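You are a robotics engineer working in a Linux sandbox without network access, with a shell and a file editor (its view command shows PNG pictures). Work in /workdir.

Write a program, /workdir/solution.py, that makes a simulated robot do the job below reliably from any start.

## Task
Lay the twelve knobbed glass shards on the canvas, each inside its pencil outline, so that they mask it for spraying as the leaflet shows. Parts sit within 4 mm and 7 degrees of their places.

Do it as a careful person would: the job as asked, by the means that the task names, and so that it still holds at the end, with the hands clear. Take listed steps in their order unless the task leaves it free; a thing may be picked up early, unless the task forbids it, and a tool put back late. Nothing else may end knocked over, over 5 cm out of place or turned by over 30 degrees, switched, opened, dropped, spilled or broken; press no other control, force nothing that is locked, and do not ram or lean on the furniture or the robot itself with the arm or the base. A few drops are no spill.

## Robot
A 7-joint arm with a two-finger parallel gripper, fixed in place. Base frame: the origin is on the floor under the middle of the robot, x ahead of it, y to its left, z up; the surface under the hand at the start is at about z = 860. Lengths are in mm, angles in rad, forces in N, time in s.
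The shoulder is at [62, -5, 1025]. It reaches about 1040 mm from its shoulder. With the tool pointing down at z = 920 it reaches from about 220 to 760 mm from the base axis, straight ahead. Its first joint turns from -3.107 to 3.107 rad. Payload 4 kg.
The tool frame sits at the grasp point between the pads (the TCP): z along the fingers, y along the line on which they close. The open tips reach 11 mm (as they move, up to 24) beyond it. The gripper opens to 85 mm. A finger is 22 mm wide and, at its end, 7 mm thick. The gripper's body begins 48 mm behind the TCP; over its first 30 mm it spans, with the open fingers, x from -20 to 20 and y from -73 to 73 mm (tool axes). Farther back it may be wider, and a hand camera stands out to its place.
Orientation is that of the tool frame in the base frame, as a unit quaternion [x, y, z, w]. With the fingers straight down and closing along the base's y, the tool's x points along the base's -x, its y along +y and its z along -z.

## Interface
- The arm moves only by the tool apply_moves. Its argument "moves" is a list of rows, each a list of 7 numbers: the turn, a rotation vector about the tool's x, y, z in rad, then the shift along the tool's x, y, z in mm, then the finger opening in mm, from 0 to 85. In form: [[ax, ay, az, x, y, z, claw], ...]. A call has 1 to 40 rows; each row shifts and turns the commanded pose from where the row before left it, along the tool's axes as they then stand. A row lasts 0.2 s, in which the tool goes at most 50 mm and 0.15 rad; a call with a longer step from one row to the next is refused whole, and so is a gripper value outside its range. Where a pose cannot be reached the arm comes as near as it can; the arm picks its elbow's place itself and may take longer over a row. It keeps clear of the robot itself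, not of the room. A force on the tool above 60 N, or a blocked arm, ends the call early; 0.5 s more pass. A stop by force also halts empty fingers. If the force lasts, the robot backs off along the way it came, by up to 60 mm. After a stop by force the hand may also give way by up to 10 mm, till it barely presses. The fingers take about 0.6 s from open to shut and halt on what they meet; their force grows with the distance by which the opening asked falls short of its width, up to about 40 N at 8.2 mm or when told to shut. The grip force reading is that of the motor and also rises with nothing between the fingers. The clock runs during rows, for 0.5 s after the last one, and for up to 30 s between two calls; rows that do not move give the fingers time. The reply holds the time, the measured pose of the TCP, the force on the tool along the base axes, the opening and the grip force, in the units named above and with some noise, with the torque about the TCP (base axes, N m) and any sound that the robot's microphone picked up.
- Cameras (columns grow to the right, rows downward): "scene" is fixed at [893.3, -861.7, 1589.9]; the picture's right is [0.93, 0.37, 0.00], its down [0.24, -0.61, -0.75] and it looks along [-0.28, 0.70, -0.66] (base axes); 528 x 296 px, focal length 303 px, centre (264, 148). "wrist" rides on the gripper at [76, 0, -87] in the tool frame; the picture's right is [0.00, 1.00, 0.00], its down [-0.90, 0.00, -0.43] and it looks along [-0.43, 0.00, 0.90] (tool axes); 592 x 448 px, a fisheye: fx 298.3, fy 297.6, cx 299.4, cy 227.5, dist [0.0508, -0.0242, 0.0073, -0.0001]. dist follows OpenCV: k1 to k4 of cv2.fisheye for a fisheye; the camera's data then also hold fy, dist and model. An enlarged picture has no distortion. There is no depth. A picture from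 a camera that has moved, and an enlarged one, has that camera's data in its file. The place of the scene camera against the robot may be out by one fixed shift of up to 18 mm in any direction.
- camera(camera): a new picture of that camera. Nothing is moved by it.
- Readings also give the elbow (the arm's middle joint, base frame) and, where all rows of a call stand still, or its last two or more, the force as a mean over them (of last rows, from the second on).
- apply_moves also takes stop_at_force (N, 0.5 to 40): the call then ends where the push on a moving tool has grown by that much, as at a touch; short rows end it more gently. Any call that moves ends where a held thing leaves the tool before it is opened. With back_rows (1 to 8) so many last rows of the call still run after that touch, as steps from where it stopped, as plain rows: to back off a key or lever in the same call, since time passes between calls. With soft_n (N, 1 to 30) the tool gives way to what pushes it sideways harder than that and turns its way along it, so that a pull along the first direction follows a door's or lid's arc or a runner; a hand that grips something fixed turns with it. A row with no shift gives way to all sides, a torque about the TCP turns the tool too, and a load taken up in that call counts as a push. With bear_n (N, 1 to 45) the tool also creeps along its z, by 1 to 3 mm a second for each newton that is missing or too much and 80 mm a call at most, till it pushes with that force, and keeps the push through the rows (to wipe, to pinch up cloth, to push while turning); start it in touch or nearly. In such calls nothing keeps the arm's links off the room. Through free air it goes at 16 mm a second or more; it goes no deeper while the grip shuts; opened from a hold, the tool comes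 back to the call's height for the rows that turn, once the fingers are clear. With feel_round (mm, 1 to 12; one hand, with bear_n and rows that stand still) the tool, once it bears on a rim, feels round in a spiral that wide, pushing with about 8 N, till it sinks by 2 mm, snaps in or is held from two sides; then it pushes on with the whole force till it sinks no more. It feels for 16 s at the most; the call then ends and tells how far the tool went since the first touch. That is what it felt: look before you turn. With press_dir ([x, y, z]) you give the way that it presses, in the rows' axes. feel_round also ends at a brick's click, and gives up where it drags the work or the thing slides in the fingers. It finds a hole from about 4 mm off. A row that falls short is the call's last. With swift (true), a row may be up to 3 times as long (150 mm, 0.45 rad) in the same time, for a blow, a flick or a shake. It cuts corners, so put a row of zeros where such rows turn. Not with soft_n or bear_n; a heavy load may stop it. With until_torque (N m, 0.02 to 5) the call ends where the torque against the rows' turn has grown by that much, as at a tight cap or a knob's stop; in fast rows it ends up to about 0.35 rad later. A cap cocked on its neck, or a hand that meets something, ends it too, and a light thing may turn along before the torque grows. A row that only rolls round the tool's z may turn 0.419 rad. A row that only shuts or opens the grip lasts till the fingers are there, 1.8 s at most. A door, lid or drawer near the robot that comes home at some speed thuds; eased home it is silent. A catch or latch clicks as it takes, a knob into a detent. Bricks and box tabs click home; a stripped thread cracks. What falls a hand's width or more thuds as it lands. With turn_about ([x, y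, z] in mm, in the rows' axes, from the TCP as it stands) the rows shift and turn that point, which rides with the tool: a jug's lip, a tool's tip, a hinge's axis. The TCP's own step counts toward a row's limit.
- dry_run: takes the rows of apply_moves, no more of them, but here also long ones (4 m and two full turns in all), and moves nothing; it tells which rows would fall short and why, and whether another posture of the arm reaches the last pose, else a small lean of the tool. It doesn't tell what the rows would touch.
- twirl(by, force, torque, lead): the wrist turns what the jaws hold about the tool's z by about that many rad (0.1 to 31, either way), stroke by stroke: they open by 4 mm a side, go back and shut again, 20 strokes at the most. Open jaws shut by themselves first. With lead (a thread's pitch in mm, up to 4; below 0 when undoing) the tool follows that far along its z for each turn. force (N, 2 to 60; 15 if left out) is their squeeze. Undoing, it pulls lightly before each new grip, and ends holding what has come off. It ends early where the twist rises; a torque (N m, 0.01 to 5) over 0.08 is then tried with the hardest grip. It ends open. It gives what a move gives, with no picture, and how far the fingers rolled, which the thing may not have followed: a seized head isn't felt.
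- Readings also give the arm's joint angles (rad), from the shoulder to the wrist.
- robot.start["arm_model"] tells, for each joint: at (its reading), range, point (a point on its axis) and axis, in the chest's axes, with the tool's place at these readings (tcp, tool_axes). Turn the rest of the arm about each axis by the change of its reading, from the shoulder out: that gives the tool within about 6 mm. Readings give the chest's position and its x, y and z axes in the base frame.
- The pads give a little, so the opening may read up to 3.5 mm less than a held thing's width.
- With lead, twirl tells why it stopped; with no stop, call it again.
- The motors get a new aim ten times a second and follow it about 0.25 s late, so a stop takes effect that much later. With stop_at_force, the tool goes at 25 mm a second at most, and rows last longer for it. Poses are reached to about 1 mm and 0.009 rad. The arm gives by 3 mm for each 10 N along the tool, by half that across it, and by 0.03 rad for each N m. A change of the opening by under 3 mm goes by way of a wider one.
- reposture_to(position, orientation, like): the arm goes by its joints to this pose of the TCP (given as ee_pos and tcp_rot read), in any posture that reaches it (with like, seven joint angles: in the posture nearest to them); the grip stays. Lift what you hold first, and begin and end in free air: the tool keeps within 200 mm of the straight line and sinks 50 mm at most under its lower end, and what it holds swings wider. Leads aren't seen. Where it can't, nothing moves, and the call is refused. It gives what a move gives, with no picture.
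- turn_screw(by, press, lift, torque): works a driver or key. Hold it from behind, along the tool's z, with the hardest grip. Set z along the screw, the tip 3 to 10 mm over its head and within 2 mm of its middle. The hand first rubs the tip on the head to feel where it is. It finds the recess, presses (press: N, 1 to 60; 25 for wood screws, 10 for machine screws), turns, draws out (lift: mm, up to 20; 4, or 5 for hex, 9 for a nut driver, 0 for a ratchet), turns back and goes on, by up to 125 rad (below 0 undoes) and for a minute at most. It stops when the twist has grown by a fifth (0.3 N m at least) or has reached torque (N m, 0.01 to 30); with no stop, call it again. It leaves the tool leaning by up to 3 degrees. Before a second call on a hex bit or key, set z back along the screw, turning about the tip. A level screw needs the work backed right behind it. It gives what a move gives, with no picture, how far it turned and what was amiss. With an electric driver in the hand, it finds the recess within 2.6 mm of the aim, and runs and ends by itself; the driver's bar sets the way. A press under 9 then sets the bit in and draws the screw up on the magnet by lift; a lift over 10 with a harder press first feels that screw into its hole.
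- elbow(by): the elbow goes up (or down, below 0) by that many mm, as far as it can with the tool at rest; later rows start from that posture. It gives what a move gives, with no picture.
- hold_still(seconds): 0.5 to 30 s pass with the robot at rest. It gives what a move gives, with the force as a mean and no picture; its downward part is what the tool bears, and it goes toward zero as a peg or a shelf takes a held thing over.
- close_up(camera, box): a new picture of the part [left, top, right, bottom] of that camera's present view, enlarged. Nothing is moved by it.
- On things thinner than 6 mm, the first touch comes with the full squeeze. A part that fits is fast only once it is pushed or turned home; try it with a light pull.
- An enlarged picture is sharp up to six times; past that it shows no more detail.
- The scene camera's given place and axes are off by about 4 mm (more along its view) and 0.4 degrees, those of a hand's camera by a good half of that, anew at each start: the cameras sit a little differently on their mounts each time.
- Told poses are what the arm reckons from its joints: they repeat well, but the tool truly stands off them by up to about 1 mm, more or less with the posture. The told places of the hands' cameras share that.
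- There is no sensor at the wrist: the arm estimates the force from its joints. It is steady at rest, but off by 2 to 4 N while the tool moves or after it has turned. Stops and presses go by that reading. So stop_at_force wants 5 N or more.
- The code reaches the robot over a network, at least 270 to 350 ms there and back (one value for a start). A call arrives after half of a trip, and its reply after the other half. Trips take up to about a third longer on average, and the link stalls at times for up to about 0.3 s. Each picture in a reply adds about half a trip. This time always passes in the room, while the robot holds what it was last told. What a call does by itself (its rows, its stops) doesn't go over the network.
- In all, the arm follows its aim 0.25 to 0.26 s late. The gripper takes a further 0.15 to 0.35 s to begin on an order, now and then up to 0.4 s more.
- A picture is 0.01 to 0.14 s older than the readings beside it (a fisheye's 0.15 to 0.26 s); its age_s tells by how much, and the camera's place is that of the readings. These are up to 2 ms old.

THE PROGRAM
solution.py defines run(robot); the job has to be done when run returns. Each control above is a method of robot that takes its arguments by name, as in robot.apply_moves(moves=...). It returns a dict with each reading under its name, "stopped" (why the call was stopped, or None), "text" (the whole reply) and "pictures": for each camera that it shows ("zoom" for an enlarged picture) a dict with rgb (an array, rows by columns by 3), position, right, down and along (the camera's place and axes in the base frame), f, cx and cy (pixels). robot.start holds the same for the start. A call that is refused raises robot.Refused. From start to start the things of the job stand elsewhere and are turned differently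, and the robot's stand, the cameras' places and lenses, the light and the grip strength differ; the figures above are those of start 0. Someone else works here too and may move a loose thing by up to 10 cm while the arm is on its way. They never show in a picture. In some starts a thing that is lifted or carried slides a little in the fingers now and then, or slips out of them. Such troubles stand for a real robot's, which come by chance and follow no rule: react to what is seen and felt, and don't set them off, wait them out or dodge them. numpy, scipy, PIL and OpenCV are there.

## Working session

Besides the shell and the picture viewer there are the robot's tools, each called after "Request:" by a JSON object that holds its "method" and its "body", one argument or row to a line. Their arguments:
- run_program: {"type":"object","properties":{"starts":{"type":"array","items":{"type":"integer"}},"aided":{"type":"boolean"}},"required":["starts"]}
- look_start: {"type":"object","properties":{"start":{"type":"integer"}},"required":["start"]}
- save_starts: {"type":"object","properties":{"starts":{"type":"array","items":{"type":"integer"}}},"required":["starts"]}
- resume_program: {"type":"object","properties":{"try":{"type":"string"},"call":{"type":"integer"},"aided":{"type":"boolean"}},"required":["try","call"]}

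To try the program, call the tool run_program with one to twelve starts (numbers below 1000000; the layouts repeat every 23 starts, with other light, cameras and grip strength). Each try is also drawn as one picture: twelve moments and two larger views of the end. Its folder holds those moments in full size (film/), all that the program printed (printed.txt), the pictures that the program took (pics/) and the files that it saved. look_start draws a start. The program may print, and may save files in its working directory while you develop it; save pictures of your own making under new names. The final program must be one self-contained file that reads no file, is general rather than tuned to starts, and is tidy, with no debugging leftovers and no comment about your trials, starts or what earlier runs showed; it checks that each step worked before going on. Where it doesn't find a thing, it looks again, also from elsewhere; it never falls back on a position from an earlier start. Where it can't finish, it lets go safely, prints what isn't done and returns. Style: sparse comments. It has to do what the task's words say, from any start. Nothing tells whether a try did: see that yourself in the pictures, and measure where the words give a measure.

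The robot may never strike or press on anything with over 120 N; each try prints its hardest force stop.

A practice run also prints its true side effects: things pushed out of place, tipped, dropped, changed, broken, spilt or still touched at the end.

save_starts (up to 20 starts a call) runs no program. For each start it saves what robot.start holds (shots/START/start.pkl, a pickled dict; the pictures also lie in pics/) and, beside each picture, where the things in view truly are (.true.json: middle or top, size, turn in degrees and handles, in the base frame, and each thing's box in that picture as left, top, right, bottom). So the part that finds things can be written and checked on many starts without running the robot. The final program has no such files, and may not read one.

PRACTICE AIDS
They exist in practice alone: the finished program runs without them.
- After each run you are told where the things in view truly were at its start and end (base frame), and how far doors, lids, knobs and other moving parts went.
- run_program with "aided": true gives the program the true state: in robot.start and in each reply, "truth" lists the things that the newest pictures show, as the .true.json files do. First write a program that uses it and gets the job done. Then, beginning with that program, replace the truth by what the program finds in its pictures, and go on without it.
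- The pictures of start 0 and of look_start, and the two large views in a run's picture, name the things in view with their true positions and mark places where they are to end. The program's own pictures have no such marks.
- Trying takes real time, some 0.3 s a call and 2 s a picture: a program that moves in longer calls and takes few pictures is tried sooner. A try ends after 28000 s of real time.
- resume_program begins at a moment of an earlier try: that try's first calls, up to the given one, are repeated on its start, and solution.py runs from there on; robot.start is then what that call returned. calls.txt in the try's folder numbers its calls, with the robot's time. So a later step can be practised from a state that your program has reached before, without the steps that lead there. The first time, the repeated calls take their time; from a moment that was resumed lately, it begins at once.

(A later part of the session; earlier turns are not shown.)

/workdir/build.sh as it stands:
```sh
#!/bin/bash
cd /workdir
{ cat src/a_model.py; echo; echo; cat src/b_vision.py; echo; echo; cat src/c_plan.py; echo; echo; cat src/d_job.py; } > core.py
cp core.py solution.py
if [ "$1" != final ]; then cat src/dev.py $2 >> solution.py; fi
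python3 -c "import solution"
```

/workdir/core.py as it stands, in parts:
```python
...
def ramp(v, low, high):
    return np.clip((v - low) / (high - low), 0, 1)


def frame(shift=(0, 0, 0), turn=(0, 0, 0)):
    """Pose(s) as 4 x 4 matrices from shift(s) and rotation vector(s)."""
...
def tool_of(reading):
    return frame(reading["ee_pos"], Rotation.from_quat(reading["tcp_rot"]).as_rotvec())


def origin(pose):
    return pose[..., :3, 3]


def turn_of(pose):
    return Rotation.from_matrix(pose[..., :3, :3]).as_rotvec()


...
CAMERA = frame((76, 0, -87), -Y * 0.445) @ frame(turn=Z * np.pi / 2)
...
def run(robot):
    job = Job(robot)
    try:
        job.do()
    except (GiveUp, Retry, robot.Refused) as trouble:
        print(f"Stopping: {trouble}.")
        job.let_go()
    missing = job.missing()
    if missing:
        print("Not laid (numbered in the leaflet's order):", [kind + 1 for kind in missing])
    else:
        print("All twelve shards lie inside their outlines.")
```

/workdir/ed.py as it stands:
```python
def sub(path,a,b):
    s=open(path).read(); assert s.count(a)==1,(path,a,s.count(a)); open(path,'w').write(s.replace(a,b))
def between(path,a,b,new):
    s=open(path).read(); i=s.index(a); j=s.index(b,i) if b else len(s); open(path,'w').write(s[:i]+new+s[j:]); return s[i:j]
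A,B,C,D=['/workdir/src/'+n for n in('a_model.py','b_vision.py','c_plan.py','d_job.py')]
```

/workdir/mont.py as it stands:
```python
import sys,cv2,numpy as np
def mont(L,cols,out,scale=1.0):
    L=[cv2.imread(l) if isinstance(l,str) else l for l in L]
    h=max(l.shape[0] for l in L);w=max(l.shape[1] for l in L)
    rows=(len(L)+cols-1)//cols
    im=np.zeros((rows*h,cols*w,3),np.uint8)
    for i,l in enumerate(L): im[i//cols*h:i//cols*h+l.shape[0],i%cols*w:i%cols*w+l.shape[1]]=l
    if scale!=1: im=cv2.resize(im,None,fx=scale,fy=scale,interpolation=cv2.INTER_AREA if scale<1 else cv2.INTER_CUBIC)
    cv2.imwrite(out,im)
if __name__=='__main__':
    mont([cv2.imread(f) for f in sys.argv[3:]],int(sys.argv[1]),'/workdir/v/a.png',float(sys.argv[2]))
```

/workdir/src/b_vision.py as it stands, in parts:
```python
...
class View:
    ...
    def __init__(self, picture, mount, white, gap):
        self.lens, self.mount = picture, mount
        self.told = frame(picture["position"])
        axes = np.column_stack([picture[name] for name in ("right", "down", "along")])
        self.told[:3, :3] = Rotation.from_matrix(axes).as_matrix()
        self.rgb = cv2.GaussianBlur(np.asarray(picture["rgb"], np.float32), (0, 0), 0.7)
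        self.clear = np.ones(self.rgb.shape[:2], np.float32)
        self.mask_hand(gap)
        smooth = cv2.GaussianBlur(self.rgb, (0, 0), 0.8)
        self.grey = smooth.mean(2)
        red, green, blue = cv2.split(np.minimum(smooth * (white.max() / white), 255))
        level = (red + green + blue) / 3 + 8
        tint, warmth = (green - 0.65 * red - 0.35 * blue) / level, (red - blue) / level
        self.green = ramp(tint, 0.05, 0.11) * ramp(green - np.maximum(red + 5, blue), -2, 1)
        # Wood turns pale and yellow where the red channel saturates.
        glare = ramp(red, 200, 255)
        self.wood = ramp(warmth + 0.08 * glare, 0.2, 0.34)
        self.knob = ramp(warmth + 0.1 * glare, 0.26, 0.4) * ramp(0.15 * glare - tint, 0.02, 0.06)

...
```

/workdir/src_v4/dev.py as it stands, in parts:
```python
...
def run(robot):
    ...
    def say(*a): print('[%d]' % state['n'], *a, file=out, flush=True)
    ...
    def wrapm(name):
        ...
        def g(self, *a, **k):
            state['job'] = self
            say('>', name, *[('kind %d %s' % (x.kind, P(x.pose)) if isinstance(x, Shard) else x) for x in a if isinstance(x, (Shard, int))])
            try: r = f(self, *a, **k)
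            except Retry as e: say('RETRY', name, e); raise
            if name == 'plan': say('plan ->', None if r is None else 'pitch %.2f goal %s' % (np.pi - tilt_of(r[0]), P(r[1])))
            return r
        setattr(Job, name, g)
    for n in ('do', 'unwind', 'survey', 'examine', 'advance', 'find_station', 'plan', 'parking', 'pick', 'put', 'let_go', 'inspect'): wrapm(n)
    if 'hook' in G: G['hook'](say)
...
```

View /workdir/v/a.png

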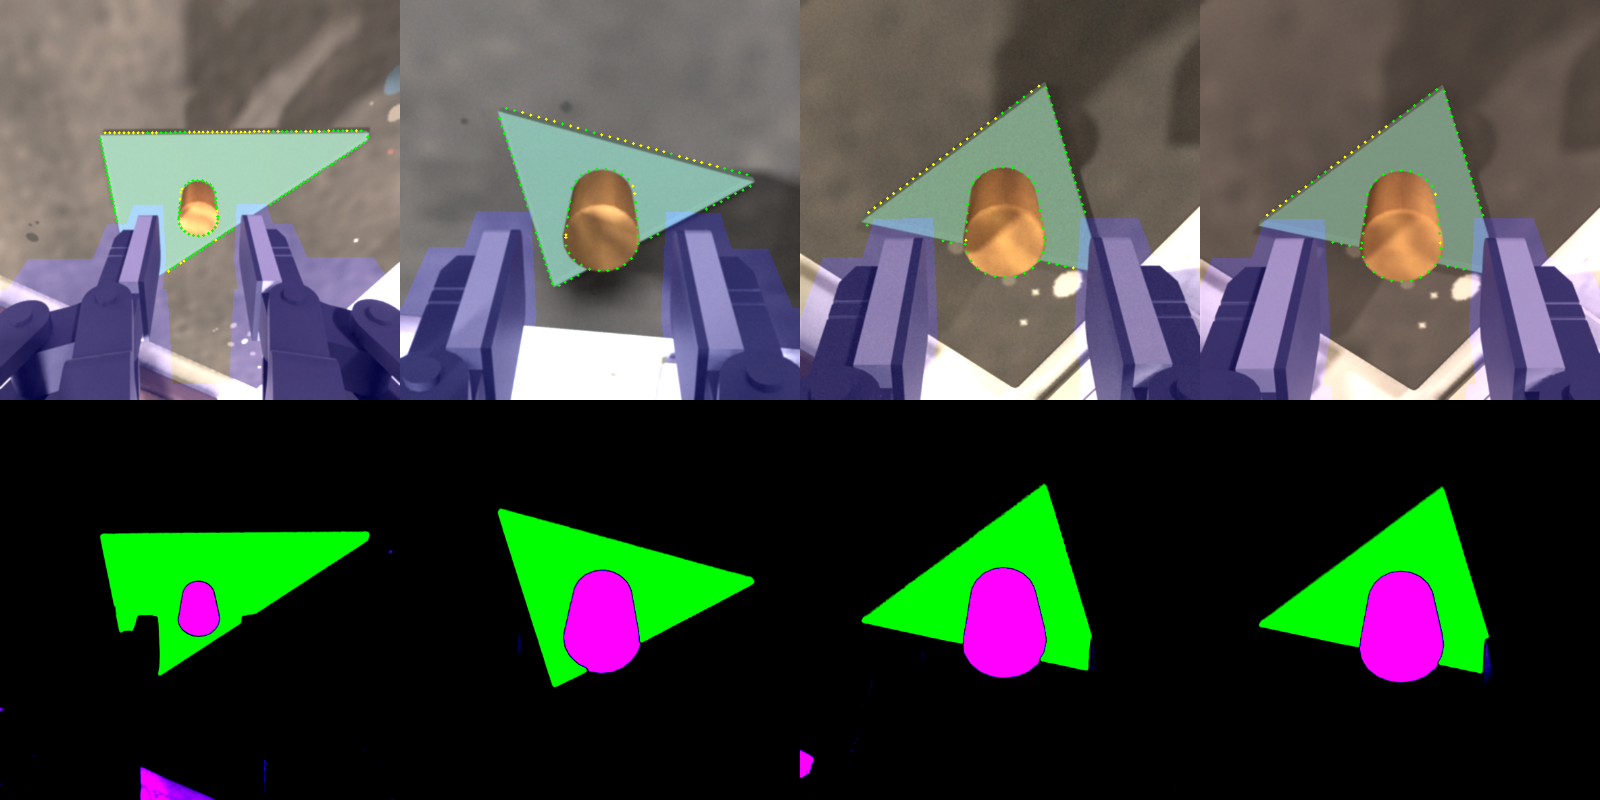

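```bash
cd /workdir && python3 - <<'E'
from ed import *
sub(B,"np.maximum(red + 5, blue)","np.maximum(1.02 * red, blue)")
E
./build.sh dev; time python3 t17.py 010_start66 009_start54 009_start46 010_start4004 017_start120 009_start55; grep -n "def camera" -A12 mock.py; grep -n "def render" -A45 mock.py
```

```text
009_start46    |eaflet 0.55 d0 |_frame 0.79 d2 |canvas min 0.99>1.00 mean 1.00>1.00 |entify min 0.52>0.54 mean 0.76>0.76 |_shard min 0.39>0.42 mean 0.73>0.72 ['fit_shard [47] 0.81->0.62 d0.6', 'fit_shard [54] 0.88->0.76 d0.0', 'fit_shard [74] 0.76->0.66 d0.0', 'fit_shard [102] 0.78->0.62 d0.0']
009_start54    |eaflet 0.65 d0 |_frame 0.78 d0 |canvas min 0.74>0.81 mean 0.92>0.97 |entify min 0.57>0.57 mean 0.77>0.77 |_shard min 0.44>0.47 mean 0.73>0.73 ['fit_shard [55] 0.80->0.50 d0.2']
009_start55    |eaflet 0.64 d0 |_frame 0.83 d0 |canvas min 0.94>0.99 mean 0.99>1.00 |entify min 0.66>0.67 mean 0.79>0.80 |_shard min 0.53>0.51 mean 0.74>0.74 ['fit_shard [40] 0.82->0.68 d0.1']
010_start4004  |eaflet 0.64 d0 |_frame 0.81 d0 |canvas min 1.00>0.98 mean 1.00>1.00 |entify min 0.57>0.58 mean 0.78>0.78 |_shard min 0.45>0.51 mean 0.69>0.70 ['fit_shard [52] 0.85->0.67 d0.0', 'fit_shard [88] 0.80->0.64 d0.1']
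010_start66    |eaflet 0.68 d0 |_frame 0.79 d2 |canvas min 0.95>0.96 mean 1.00>1.00 |entify min 0.61>0.61 mean 0.76>0.76 |_shard min 0.48>0.43 mean 0.72>0.70 ['fit_shard [83] 0.79->0.69 d0.0', 'fit_shard [98] 0.74->0.43 d0.4']
017_start120   |eaflet 0.67 d0 |_frame 0.82 d0 |canvas min 0.88>0.88 mean 0.99>0.99 |entify min 0.68>0.68 mean 0.81>0.82 |_shard min 0.50>0.51 mean 0.72>0.72 ['fit_shard [56] 0.85->0.69 d0.0']
146:    def camera(s,camera):
147-        return {'pictures':{'wrist':s.shot(s.start['pictures']['wrist'],np.eye(4),s.unproject(np.dstack(np.meshgrid(np.arange(592),np.arange(448)))+.5))}}
148-    def close_up(s,camera,box):
149-        l,t,r,b=box
150-        if r-l<8 or b-t<8: raise Refused('box')
151-        a=s.unproject(np.array([(l+r)/2,(t+b)/2])); x=unit(np.cross(Y,a)); turn=np.eye(4); turn[:3,:3]=np.column_stack([x,np.cross(a,x),a])
152-        c=s.unproject(np.array([(l,t),(r,t),(l,b),(r,b)],float))@turn[:3,:3]; f=296/abs(c[:,:2]/c[:,2:]).max()
153-        g=(np.dstack(np.meshgrid(np.arange(592),np.arange(592)))+.5-296)/f
154-        return {'pictures':{'zoom':s.shot({'f':f,'cx':296,'cy':296},turn,np.dstack([g,np.ones((592,592))]))}}
155-def trial(i,slip=0,nudge=0,prep=None):
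156-    os.chdir('/workdir'); m=Mock(i,slip,nudge); d=f'/workdir/mk/{i}'; os.makedirs(d,exist_ok=True); os.chdir(d); t=time.time()
157-    if prep: prep(m)
158-    import io,contextlib,importlib
112:    def render(s,lens,pose,rays):
113-        true=pose; eye=origin(true); H,W=rays.shape[:2]; D=(rays@true[:3,:3].T).astype(np.float32)
114-        depth=np.where(D[...,2]<-.01,(860-eye[2])/np.minimum(D[...,2],-.01),1e6); rgb=np.zeros((H,W,3),np.float32)+(150,146,140)
115-        G,K=(60,98,80),(170,110,55); R=s.room
116-        O=[(frame((560,s.y0+305*d,860)),prism(rectangle((125,140)),0,6),(50,50,52)) for d in(-1,1)]
117-        O+=[(R.canvas,prism(rectangle(CLOTH),-32,0),None)]+[(R.canvas@frame(c),prism(rectangle(h),-32,2),(185,148,85)) for c,h in(((100,0,0),(10,140)),((-100,0,0),(10,140)),((0,130,0),(90,10)),((0,-130,0),(90,10)))]
118-        u=unit(np.insert(LEAFLET_TOP,1,0)); S=R.leaflet.copy(); S[:3,:3]=S[:3,:3]@np.column_stack([Y,u,np.cross(Y,u)])
119-        O+=[(S,prism(rectangle((210,153))+(0,153),-2,0),(215,212,205))]+[(S,prism([(a,c),(b,c),(b,d),(a,d)],0,.3),G) for a,b,c,d in LEAFLET_PANELS]
120-        O+=[(frame(c),prism(circle(20)*33,0,200),(40,50,120)) for c in R.cans]
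121-        for k,p in s.shards.items(): O+=[(p,prism(SHAPES[k].corners,-4,0),G),(p,prism(circle(20)*8.05,0,20),K)]
122-        for p,(N,d,V),col in O:
123-            L=placed(inv(true)@p,V); box=(slice(None),slice(None))
124-            if L[:,2].max()<0: continue
125-            if L[:,2].min()>15:
126-                px=project(lens,L); m=3+(lens.get('dist') is not None)*.15*np.ptp(px,axis=0).max(); lo=np.maximum(px.min(0)-m,0).astype(int); hi=np.minimum(px.max(0)+m,(W,H)).astype(int)
127-                if (hi<=lo).any(): continue
128-                box=(slice(lo[1],hi[1]),slice(lo[0],hi[0]))
129-            e=placed(inv(p),eye); num=(d-N@e).astype(np.float32); Nw=turned(p,N).astype(np.float32); Db=D[box]
130-            t0=np.zeros(Db.shape[:2],np.float32); t1=depth[box].astype(np.float32); sh=t0.copy()
131-            for n,nu in zip(Nw,num):
132-                den=Db@n; t=nu/(den+1e-12); m=(den<0)&(t>t0); t0=np.where(m,t,t0); sh=np.where(m,np.float32(.75+.25*n[2]),sh); t1=np.where(den>=0,np.minimum(t1,t),t1)
133-            hit=(t0<t1)&(t0>0)
134-            if col is None:
135-                L=placed(inv(p),eye+Db[hit]*t0[hit][:,None]); ij=((L[:,:2]+CLOTH)*10).round().astype(int); c=TEX[ij[:,1].clip(0,2399),ij[:,0].clip(0,1799)][:,None]*np.array([.9,.88,.82])
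136-            else: c=sh[hit][:,None]*col
137-            rgb[box][hit]=c; depth[box][hit]=t0[hit]
138-        s.pics+=1; s.n+=1; s.t+=.4
139-        return cv2.GaussianBlur(rgb,(0,0),.6).astype(np.uint8)
140-    def shot(s,lens,turn,rays):
141-        told=frame(s.bias)@s.tool@CAMERA@turn
142-        return {**lens,'rgb':s.render(lens,s.tool@CAMERA@s.mount@turn,rays),'position':origin(told),'right':told[:3,0],'down':told[:3,1],'along':told[:3,2]}
143-    def unproject(s,px):
144-        l=s.start['pictures']['wrist']; u=(px-(l['cx'],l['cy']))/(l['f'],l['fy']); r=norm(u,axis=-1,keepdims=True)+1e-9
145-        a=np.linspace(0,1.6,500); th=np.interp(r,a*np.polyval([*l['dist'][::-1],1],a*a),a); return np.concatenate([u/r*np.sin(th),np.cos(th)],-1)
146-    def camera(s,camera):
147-        return {'pictures':{'wrist':s.shot(s.start['pictures']['wrist'],np.eye(4),s.unproject(np.dstack(np.meshgrid(np.arange(592),np.arange(448)))+.5))}}
148-    def close_up(s,camera,box):
149-        l,t,r,b=box
150-        if r-l<8 or b-t<8: raise Refused('box')
151-        a=s.unproject(np.array([(l+r)/2,(t+b)/2])); x=unit(np.cross(Y,a)); turn=np.eye(4); turn[:3,:3]=np.column_stack([x,np.cross(a,x),a])
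152-        c=s.unproject(np.array([(l,t),(r,t),(l,b),(r,b)],float))@turn[:3,:3]; f=296/abs(c[:,:2]/c[:,2:]).max()
153-        g=(np.dstack(np.meshgrid(np.arange(592),np.arange(592)))+.5-296)/f
154-        return {'pictures':{'zoom':s.shot({'f':f,'cx':296,'cy':296},turn,np.dstack([g,np.ones((592,592))]))}}
155-def trial(i,slip=0,nudge=0,prep=None):
156-    os.chdir('/workdir'); m=Mock(i,slip,nudge); d=f'/workdir/mk/{i}'; os.makedirs(d,exist_ok=True); os.chdir(d); t=time.time()
157-    if prep: prep(m)
real	1m5.427s
user	2m1.173s
sys	0m3.185s
```

```bash
cd /workdir && python3 - <<'E'
from ed import *
sub(B,"ramp(tint, 0.05, 0.11) * ramp(green - np.maximum(1.02 * red, blue), -2, 1)","ramp(tint, 0.04, 0.1) * ramp(green - np.maximum(1.02 * red, blue), -2, 1)")
E
./build.sh dev; time python3 t17.py 010_start66 009_start54 009_start46 010_start4004 017_start120 009_start55 017_start182 009_start47
```

```text
009_start46    |eaflet 0.60 d0 |_frame 0.79 d2 |canvas min 0.99>1.00 mean 1.00>1.00 |entify min 0.52>0.55 mean 0.76>0.76 |_shard min 0.39>0.40 mean 0.73>0.72 ['fit_shard [47] 0.81->0.59 d0.2', 'fit_shard [102] 0.78->0.69 d0.0']
009_start47    |eaflet 0.68 d0 |_frame 0.81 d0 |canvas min 0.93>0.93 mean 0.99>0.99 |entify min 0.58>0.57 mean 0.80>0.80 |_shard min 0.51>0.51 mean 0.71>0.71 
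009_start54    |eaflet 0.72 d0 |_frame 0.78 d0 |canvas min 0.74>0.82 mean 0.92>0.97 |entify min 0.57>0.57 mean 0.77>0.77 |_shard min 0.44>0.40 mean 0.73>0.73 
009_start55    |eaflet 0.70 d0 |_frame 0.83 d0 |canvas min 0.94>0.99 mean 0.99>1.00 |entify min 0.66>0.63 mean 0.79>0.80 |_shard min 0.53>0.52 mean 0.74>0.74 
010_start4004  |eaflet 0.70 d0 |_frame 0.81 d0 |canvas min 1.00>0.99 mean 1.00>1.00 |entify min 0.57>0.58 mean 0.78>0.78 |_shard min 0.45>0.45 mean 0.69>0.69 ['fit_shard [88] 0.80->0.71 d0.0']
010_start66    |eaflet 0.74 d0 |_frame 0.79 d2 |canvas min 0.95>0.96 mean 1.00>1.00 |entify min 0.61>0.61 mean 0.76>0.76 |_shard min 0.48>0.47 mean 0.72>0.70 ['fit_shard [98] 0.74->0.50 d0.1']
017_start120   |eaflet 0.73 d0 |_frame 0.82 d0 |canvas min 0.88>0.88 mean 0.99>0.99 |entify min 0.68>0.68 mean 0.81>0.82 |_shard min 0.50>0.50 mean 0.72>0.72 
017_start182   |eaflet 0.77 d0 |_frame 0.85 d0 |canvas min 0.84>0.86 mean 0.99>0.99 |entify min 0.61>0.60 mean 0.78>0.79 |_shard min 0.58>0.55 mean 0.72>0.72 ['fit_shard [115] 0.64->0.55 d0.2']
real	1m17.367s
user	2m26.954s
sys	0m3.104s
```

```bash
cd /workdir && cat > t18.py <<'E'
from off import *
np.set_printoptions(precision=3)
def stats(st):
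    p=st['pictures']['wrist']; T=tool_of(st); c=frame(p['position']); c[:3,:3]=np.column_stack([p[n] for n in('right','down','along')])
    m=inv(T@CAMERA)@c
    return [*st['chest position'],st['chest axes'][0][1],st['chest axes'][2][0],*st['ee_pos'],*origin(m),*turn_of(m),p['f'],p['cx'],p['cy'],*p['rgb'].shape[:2],*st['joint angles'],*np.array(st['arm_model']['point'][0])[:2]]
names='cx cy cz cyaw ctilt ex ey ez mx my mz rx ry rz f pcx pcy h w j1 j2 j3 j4 j5 j6 j7 sx sy'.split()
R=np.array([(int(d[6:]),*stats(pickle.load(open(d+'/start.pkl','rb')))) for d in glob.glob('shots/*') if os.path.exists(d+'/start.pkl')])
Q=np.array([(int(d.split('start')[1]),*stats(pickle.load(open(d+'/log.pkl','rb'))['start'])) for d in glob.glob('runs/009*')+glob.glob('runs/01*')])
for j,n in enumerate(names,1):
    o=R[:,j].argsort()
    print(n,'ran %.3f..%.3f'%(Q[:,j].min(),Q[:,j].max()),[(int(R[i,0]),round(float(R[i,j]),3)) for i in list(o[:2])+list(o[-2:])])
E
python3 t18.py
```

```text
cx ran -0.200..0.200 [(176, -0.2), (113, -0.2), (170, 0.2), (103, 0.2)]
cy ran -0.100..0.200 [(172, -0.3), (181, -0.2), (161, 0.2), (198, 0.2)]
cz ran 1024.600..1025.000 [(151, 1024.6), (17, 1024.6), (139, 1025.0), (1, 1025.0)]
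cyaw ran 0.000..0.000 [(194, 0.0), (134, 0.0), (140, 0.0), (153, 0.0)]
ctilt ran 0.000..0.000 [(3, 0.0), (194, 0.0), (140, 0.0), (153, 0.0)]
ex ran 223.100..458.800 [(181, 205.0), (112, 214.0), (170, 459.8), (186, 495.7)]
ey ran -346.100..197.200 [(121, -328.6), (163, -328.5), (164, 232.3), (187, 250.6)]
ez ran 1088.000..1205.700 [(199, 1087.8), (126, 1088.0), (198, 1213.9), (185, 1216.1)]
mx ran -1.174..1.251 [(139, -1.6), (109, -1.575), (131, 1.201), (20, 1.226)]
my ran -0.590..1.393 [(108, -1.128), (171, -1.037), (100, 1.347), (111, 1.393)]
mz ran -0.800..0.367 [(10, -0.792), (16, -0.721), (151, 0.477), (184, 0.56)]
rx ran -0.002..0.002 [(14, -0.002), (166, -0.002), (127, 0.003), (20, 0.003)]
ry ran -0.002..0.003 [(145, -0.003), (11, -0.003), (111, 0.002), (198, 0.002)]
rz ran -0.002..0.002 [(189, -0.003), (165, -0.002), (6, 0.002), (176, 0.003)]
f ran 298.300..298.300 [(3, 298.3), (194, 298.3), (140, 298.3), (153, 298.3)]
pcx ran 299.400..299.400 [(3, 299.4), (194, 299.4), (140, 299.4), (153, 299.4)]
pcy ran 227.500..227.500 [(3, 227.5), (194, 227.5), (140, 227.5), (153, 227.5)]
h ran 448.000..448.000 [(3, 448.0), (194, 448.0), (140, 448.0), (153, 448.0)]
w ran 592.000..592.000 [(3, 592.0), (194, 592.0), (140, 592.0), (153, 592.0)]
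j1 ran -2.365..2.157 [(127, -2.217), (182, -2.213), (160, 2.213), (185, 2.224)]
j2 ran -0.649..0.302 [(110, -0.623), (184, -0.602), (170, 0.499), (199, 0.611)]
j3 ran -1.478..1.463 [(199, -1.517), (170, -1.381), (185, 1.4), (155, 1.436)]
j4 ran 1.124..1.590 [(165, 1.119), (192, 1.121), (178, 1.607), (140, 1.639)]
j5 ran -0.656..0.628 [(117, -0.468), (22, -0.464), (110, 0.576), (199, 0.611)]
j6 ran 1.463..1.866 [(105, 1.461), (126, 1.463), (22, 1.902), (161, 1.915)]
j7 ran -2.944..2.571 [(18, -2.848), (114, -2.848), (149, 2.77), (155, 2.805)]
sx ran 60.000..60.000 [(3, 60.0), (194, 60.0), (140, 60.0), (153, 60.0)]
sy ran 0.000..0.000 [(3, 0.0), (194, 0.0), (140, 0.0), (153, 0.0)]
```

```bash
cd /workdir && python3 - <<'E'
from ed import *
sub(D,"    except (GiveUp, Retry, robot.Refused) as trouble:\n        print(f\"Stopping","    except Exception as trouble:\n        print(f\"Stopping")
E
./build.sh dev; awk 'length>100{print FILENAME": "FNR": "length}' src/[a-d]*.py; python3 -m pyflakes core.py 2>&1 | head; python3 - <<'E'
import re,collections
s=open('/workdir/core.py').read()
c=collections.Counter(re.findall(r'[A-Za-z_]\w*',re.sub(r'""".*?"""|#.*?\n','',s,flags=re.S)))
d=set(re.findall(r'def (\w+)',s))|set(re.findall(r'\b[A-Z][A-Z_]+\b',s))|set(re.findall(r'self\.(\w+)',s))
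print([n for n in d if c[n]<2])
E
python3 - <<'E'
import sys; sys.path.insert(0,'/workdir')
from ed import *
sub('/workdir/src/dev.py',"            except Retry as e: say('RETRY', name, e); raise\n","            except Retry as e: say('RETRY', name, e); raise\n            except Exception:\n                if name == 'do': traceback.print_exc(file=out)\n                raise\n")
E
./build.sh dev; timeout 500 python3 mock.py 0.012 0.08 2 5 | tail -8
```

```text
src/b_vision.py: 172: 101
src/b_vision.py: 329: 101
src/dev.py: 19: 113
src/dev.py: 27: 240
src/dev.py: 28: 251
src/dev.py: 31: 105
src/dev.py: 46: 112
src/dev.py: 47: 128
src/dev.py: 49: 156
src/dev.py: 50: 132
src/dev.py: 51: 106
src/dev.py: 57: 140
src/dev.py: 60: 125
src/dev.py: 63: 142
src/dev.py: 74: 172
python3.13: No module named pyflakes
['CC_STAT_AREA', 'MORPH_OPEN', 'run', 'INTER_LINEAR', 'TCP']
2 OK err 0.8 calls 387 pics 149 picks 15 elb 2 least (25, 150) moved4@9 moved1@11 moved6@15 moved4@19 moved6@24 moved0@38 moved0@48 moved3@124 moved9@162 slip7(35)@216 slide@236 moved7@254 moved7@262 slip9(0)@320 92s | the shard is not where it was. slip. slip.  
5 OK err 1.2 calls 411 pics 158 picks 16 elb 4 least (16, 148) moved4@19 moved0@44 moved3@111 moved3@117 moved5@167 slide@185 moved11@222 slip9(37)@286 slip9(30)@305 moved9@339 112s | the shard is not where it was. the shard is not where it was. slip. slip.  
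```

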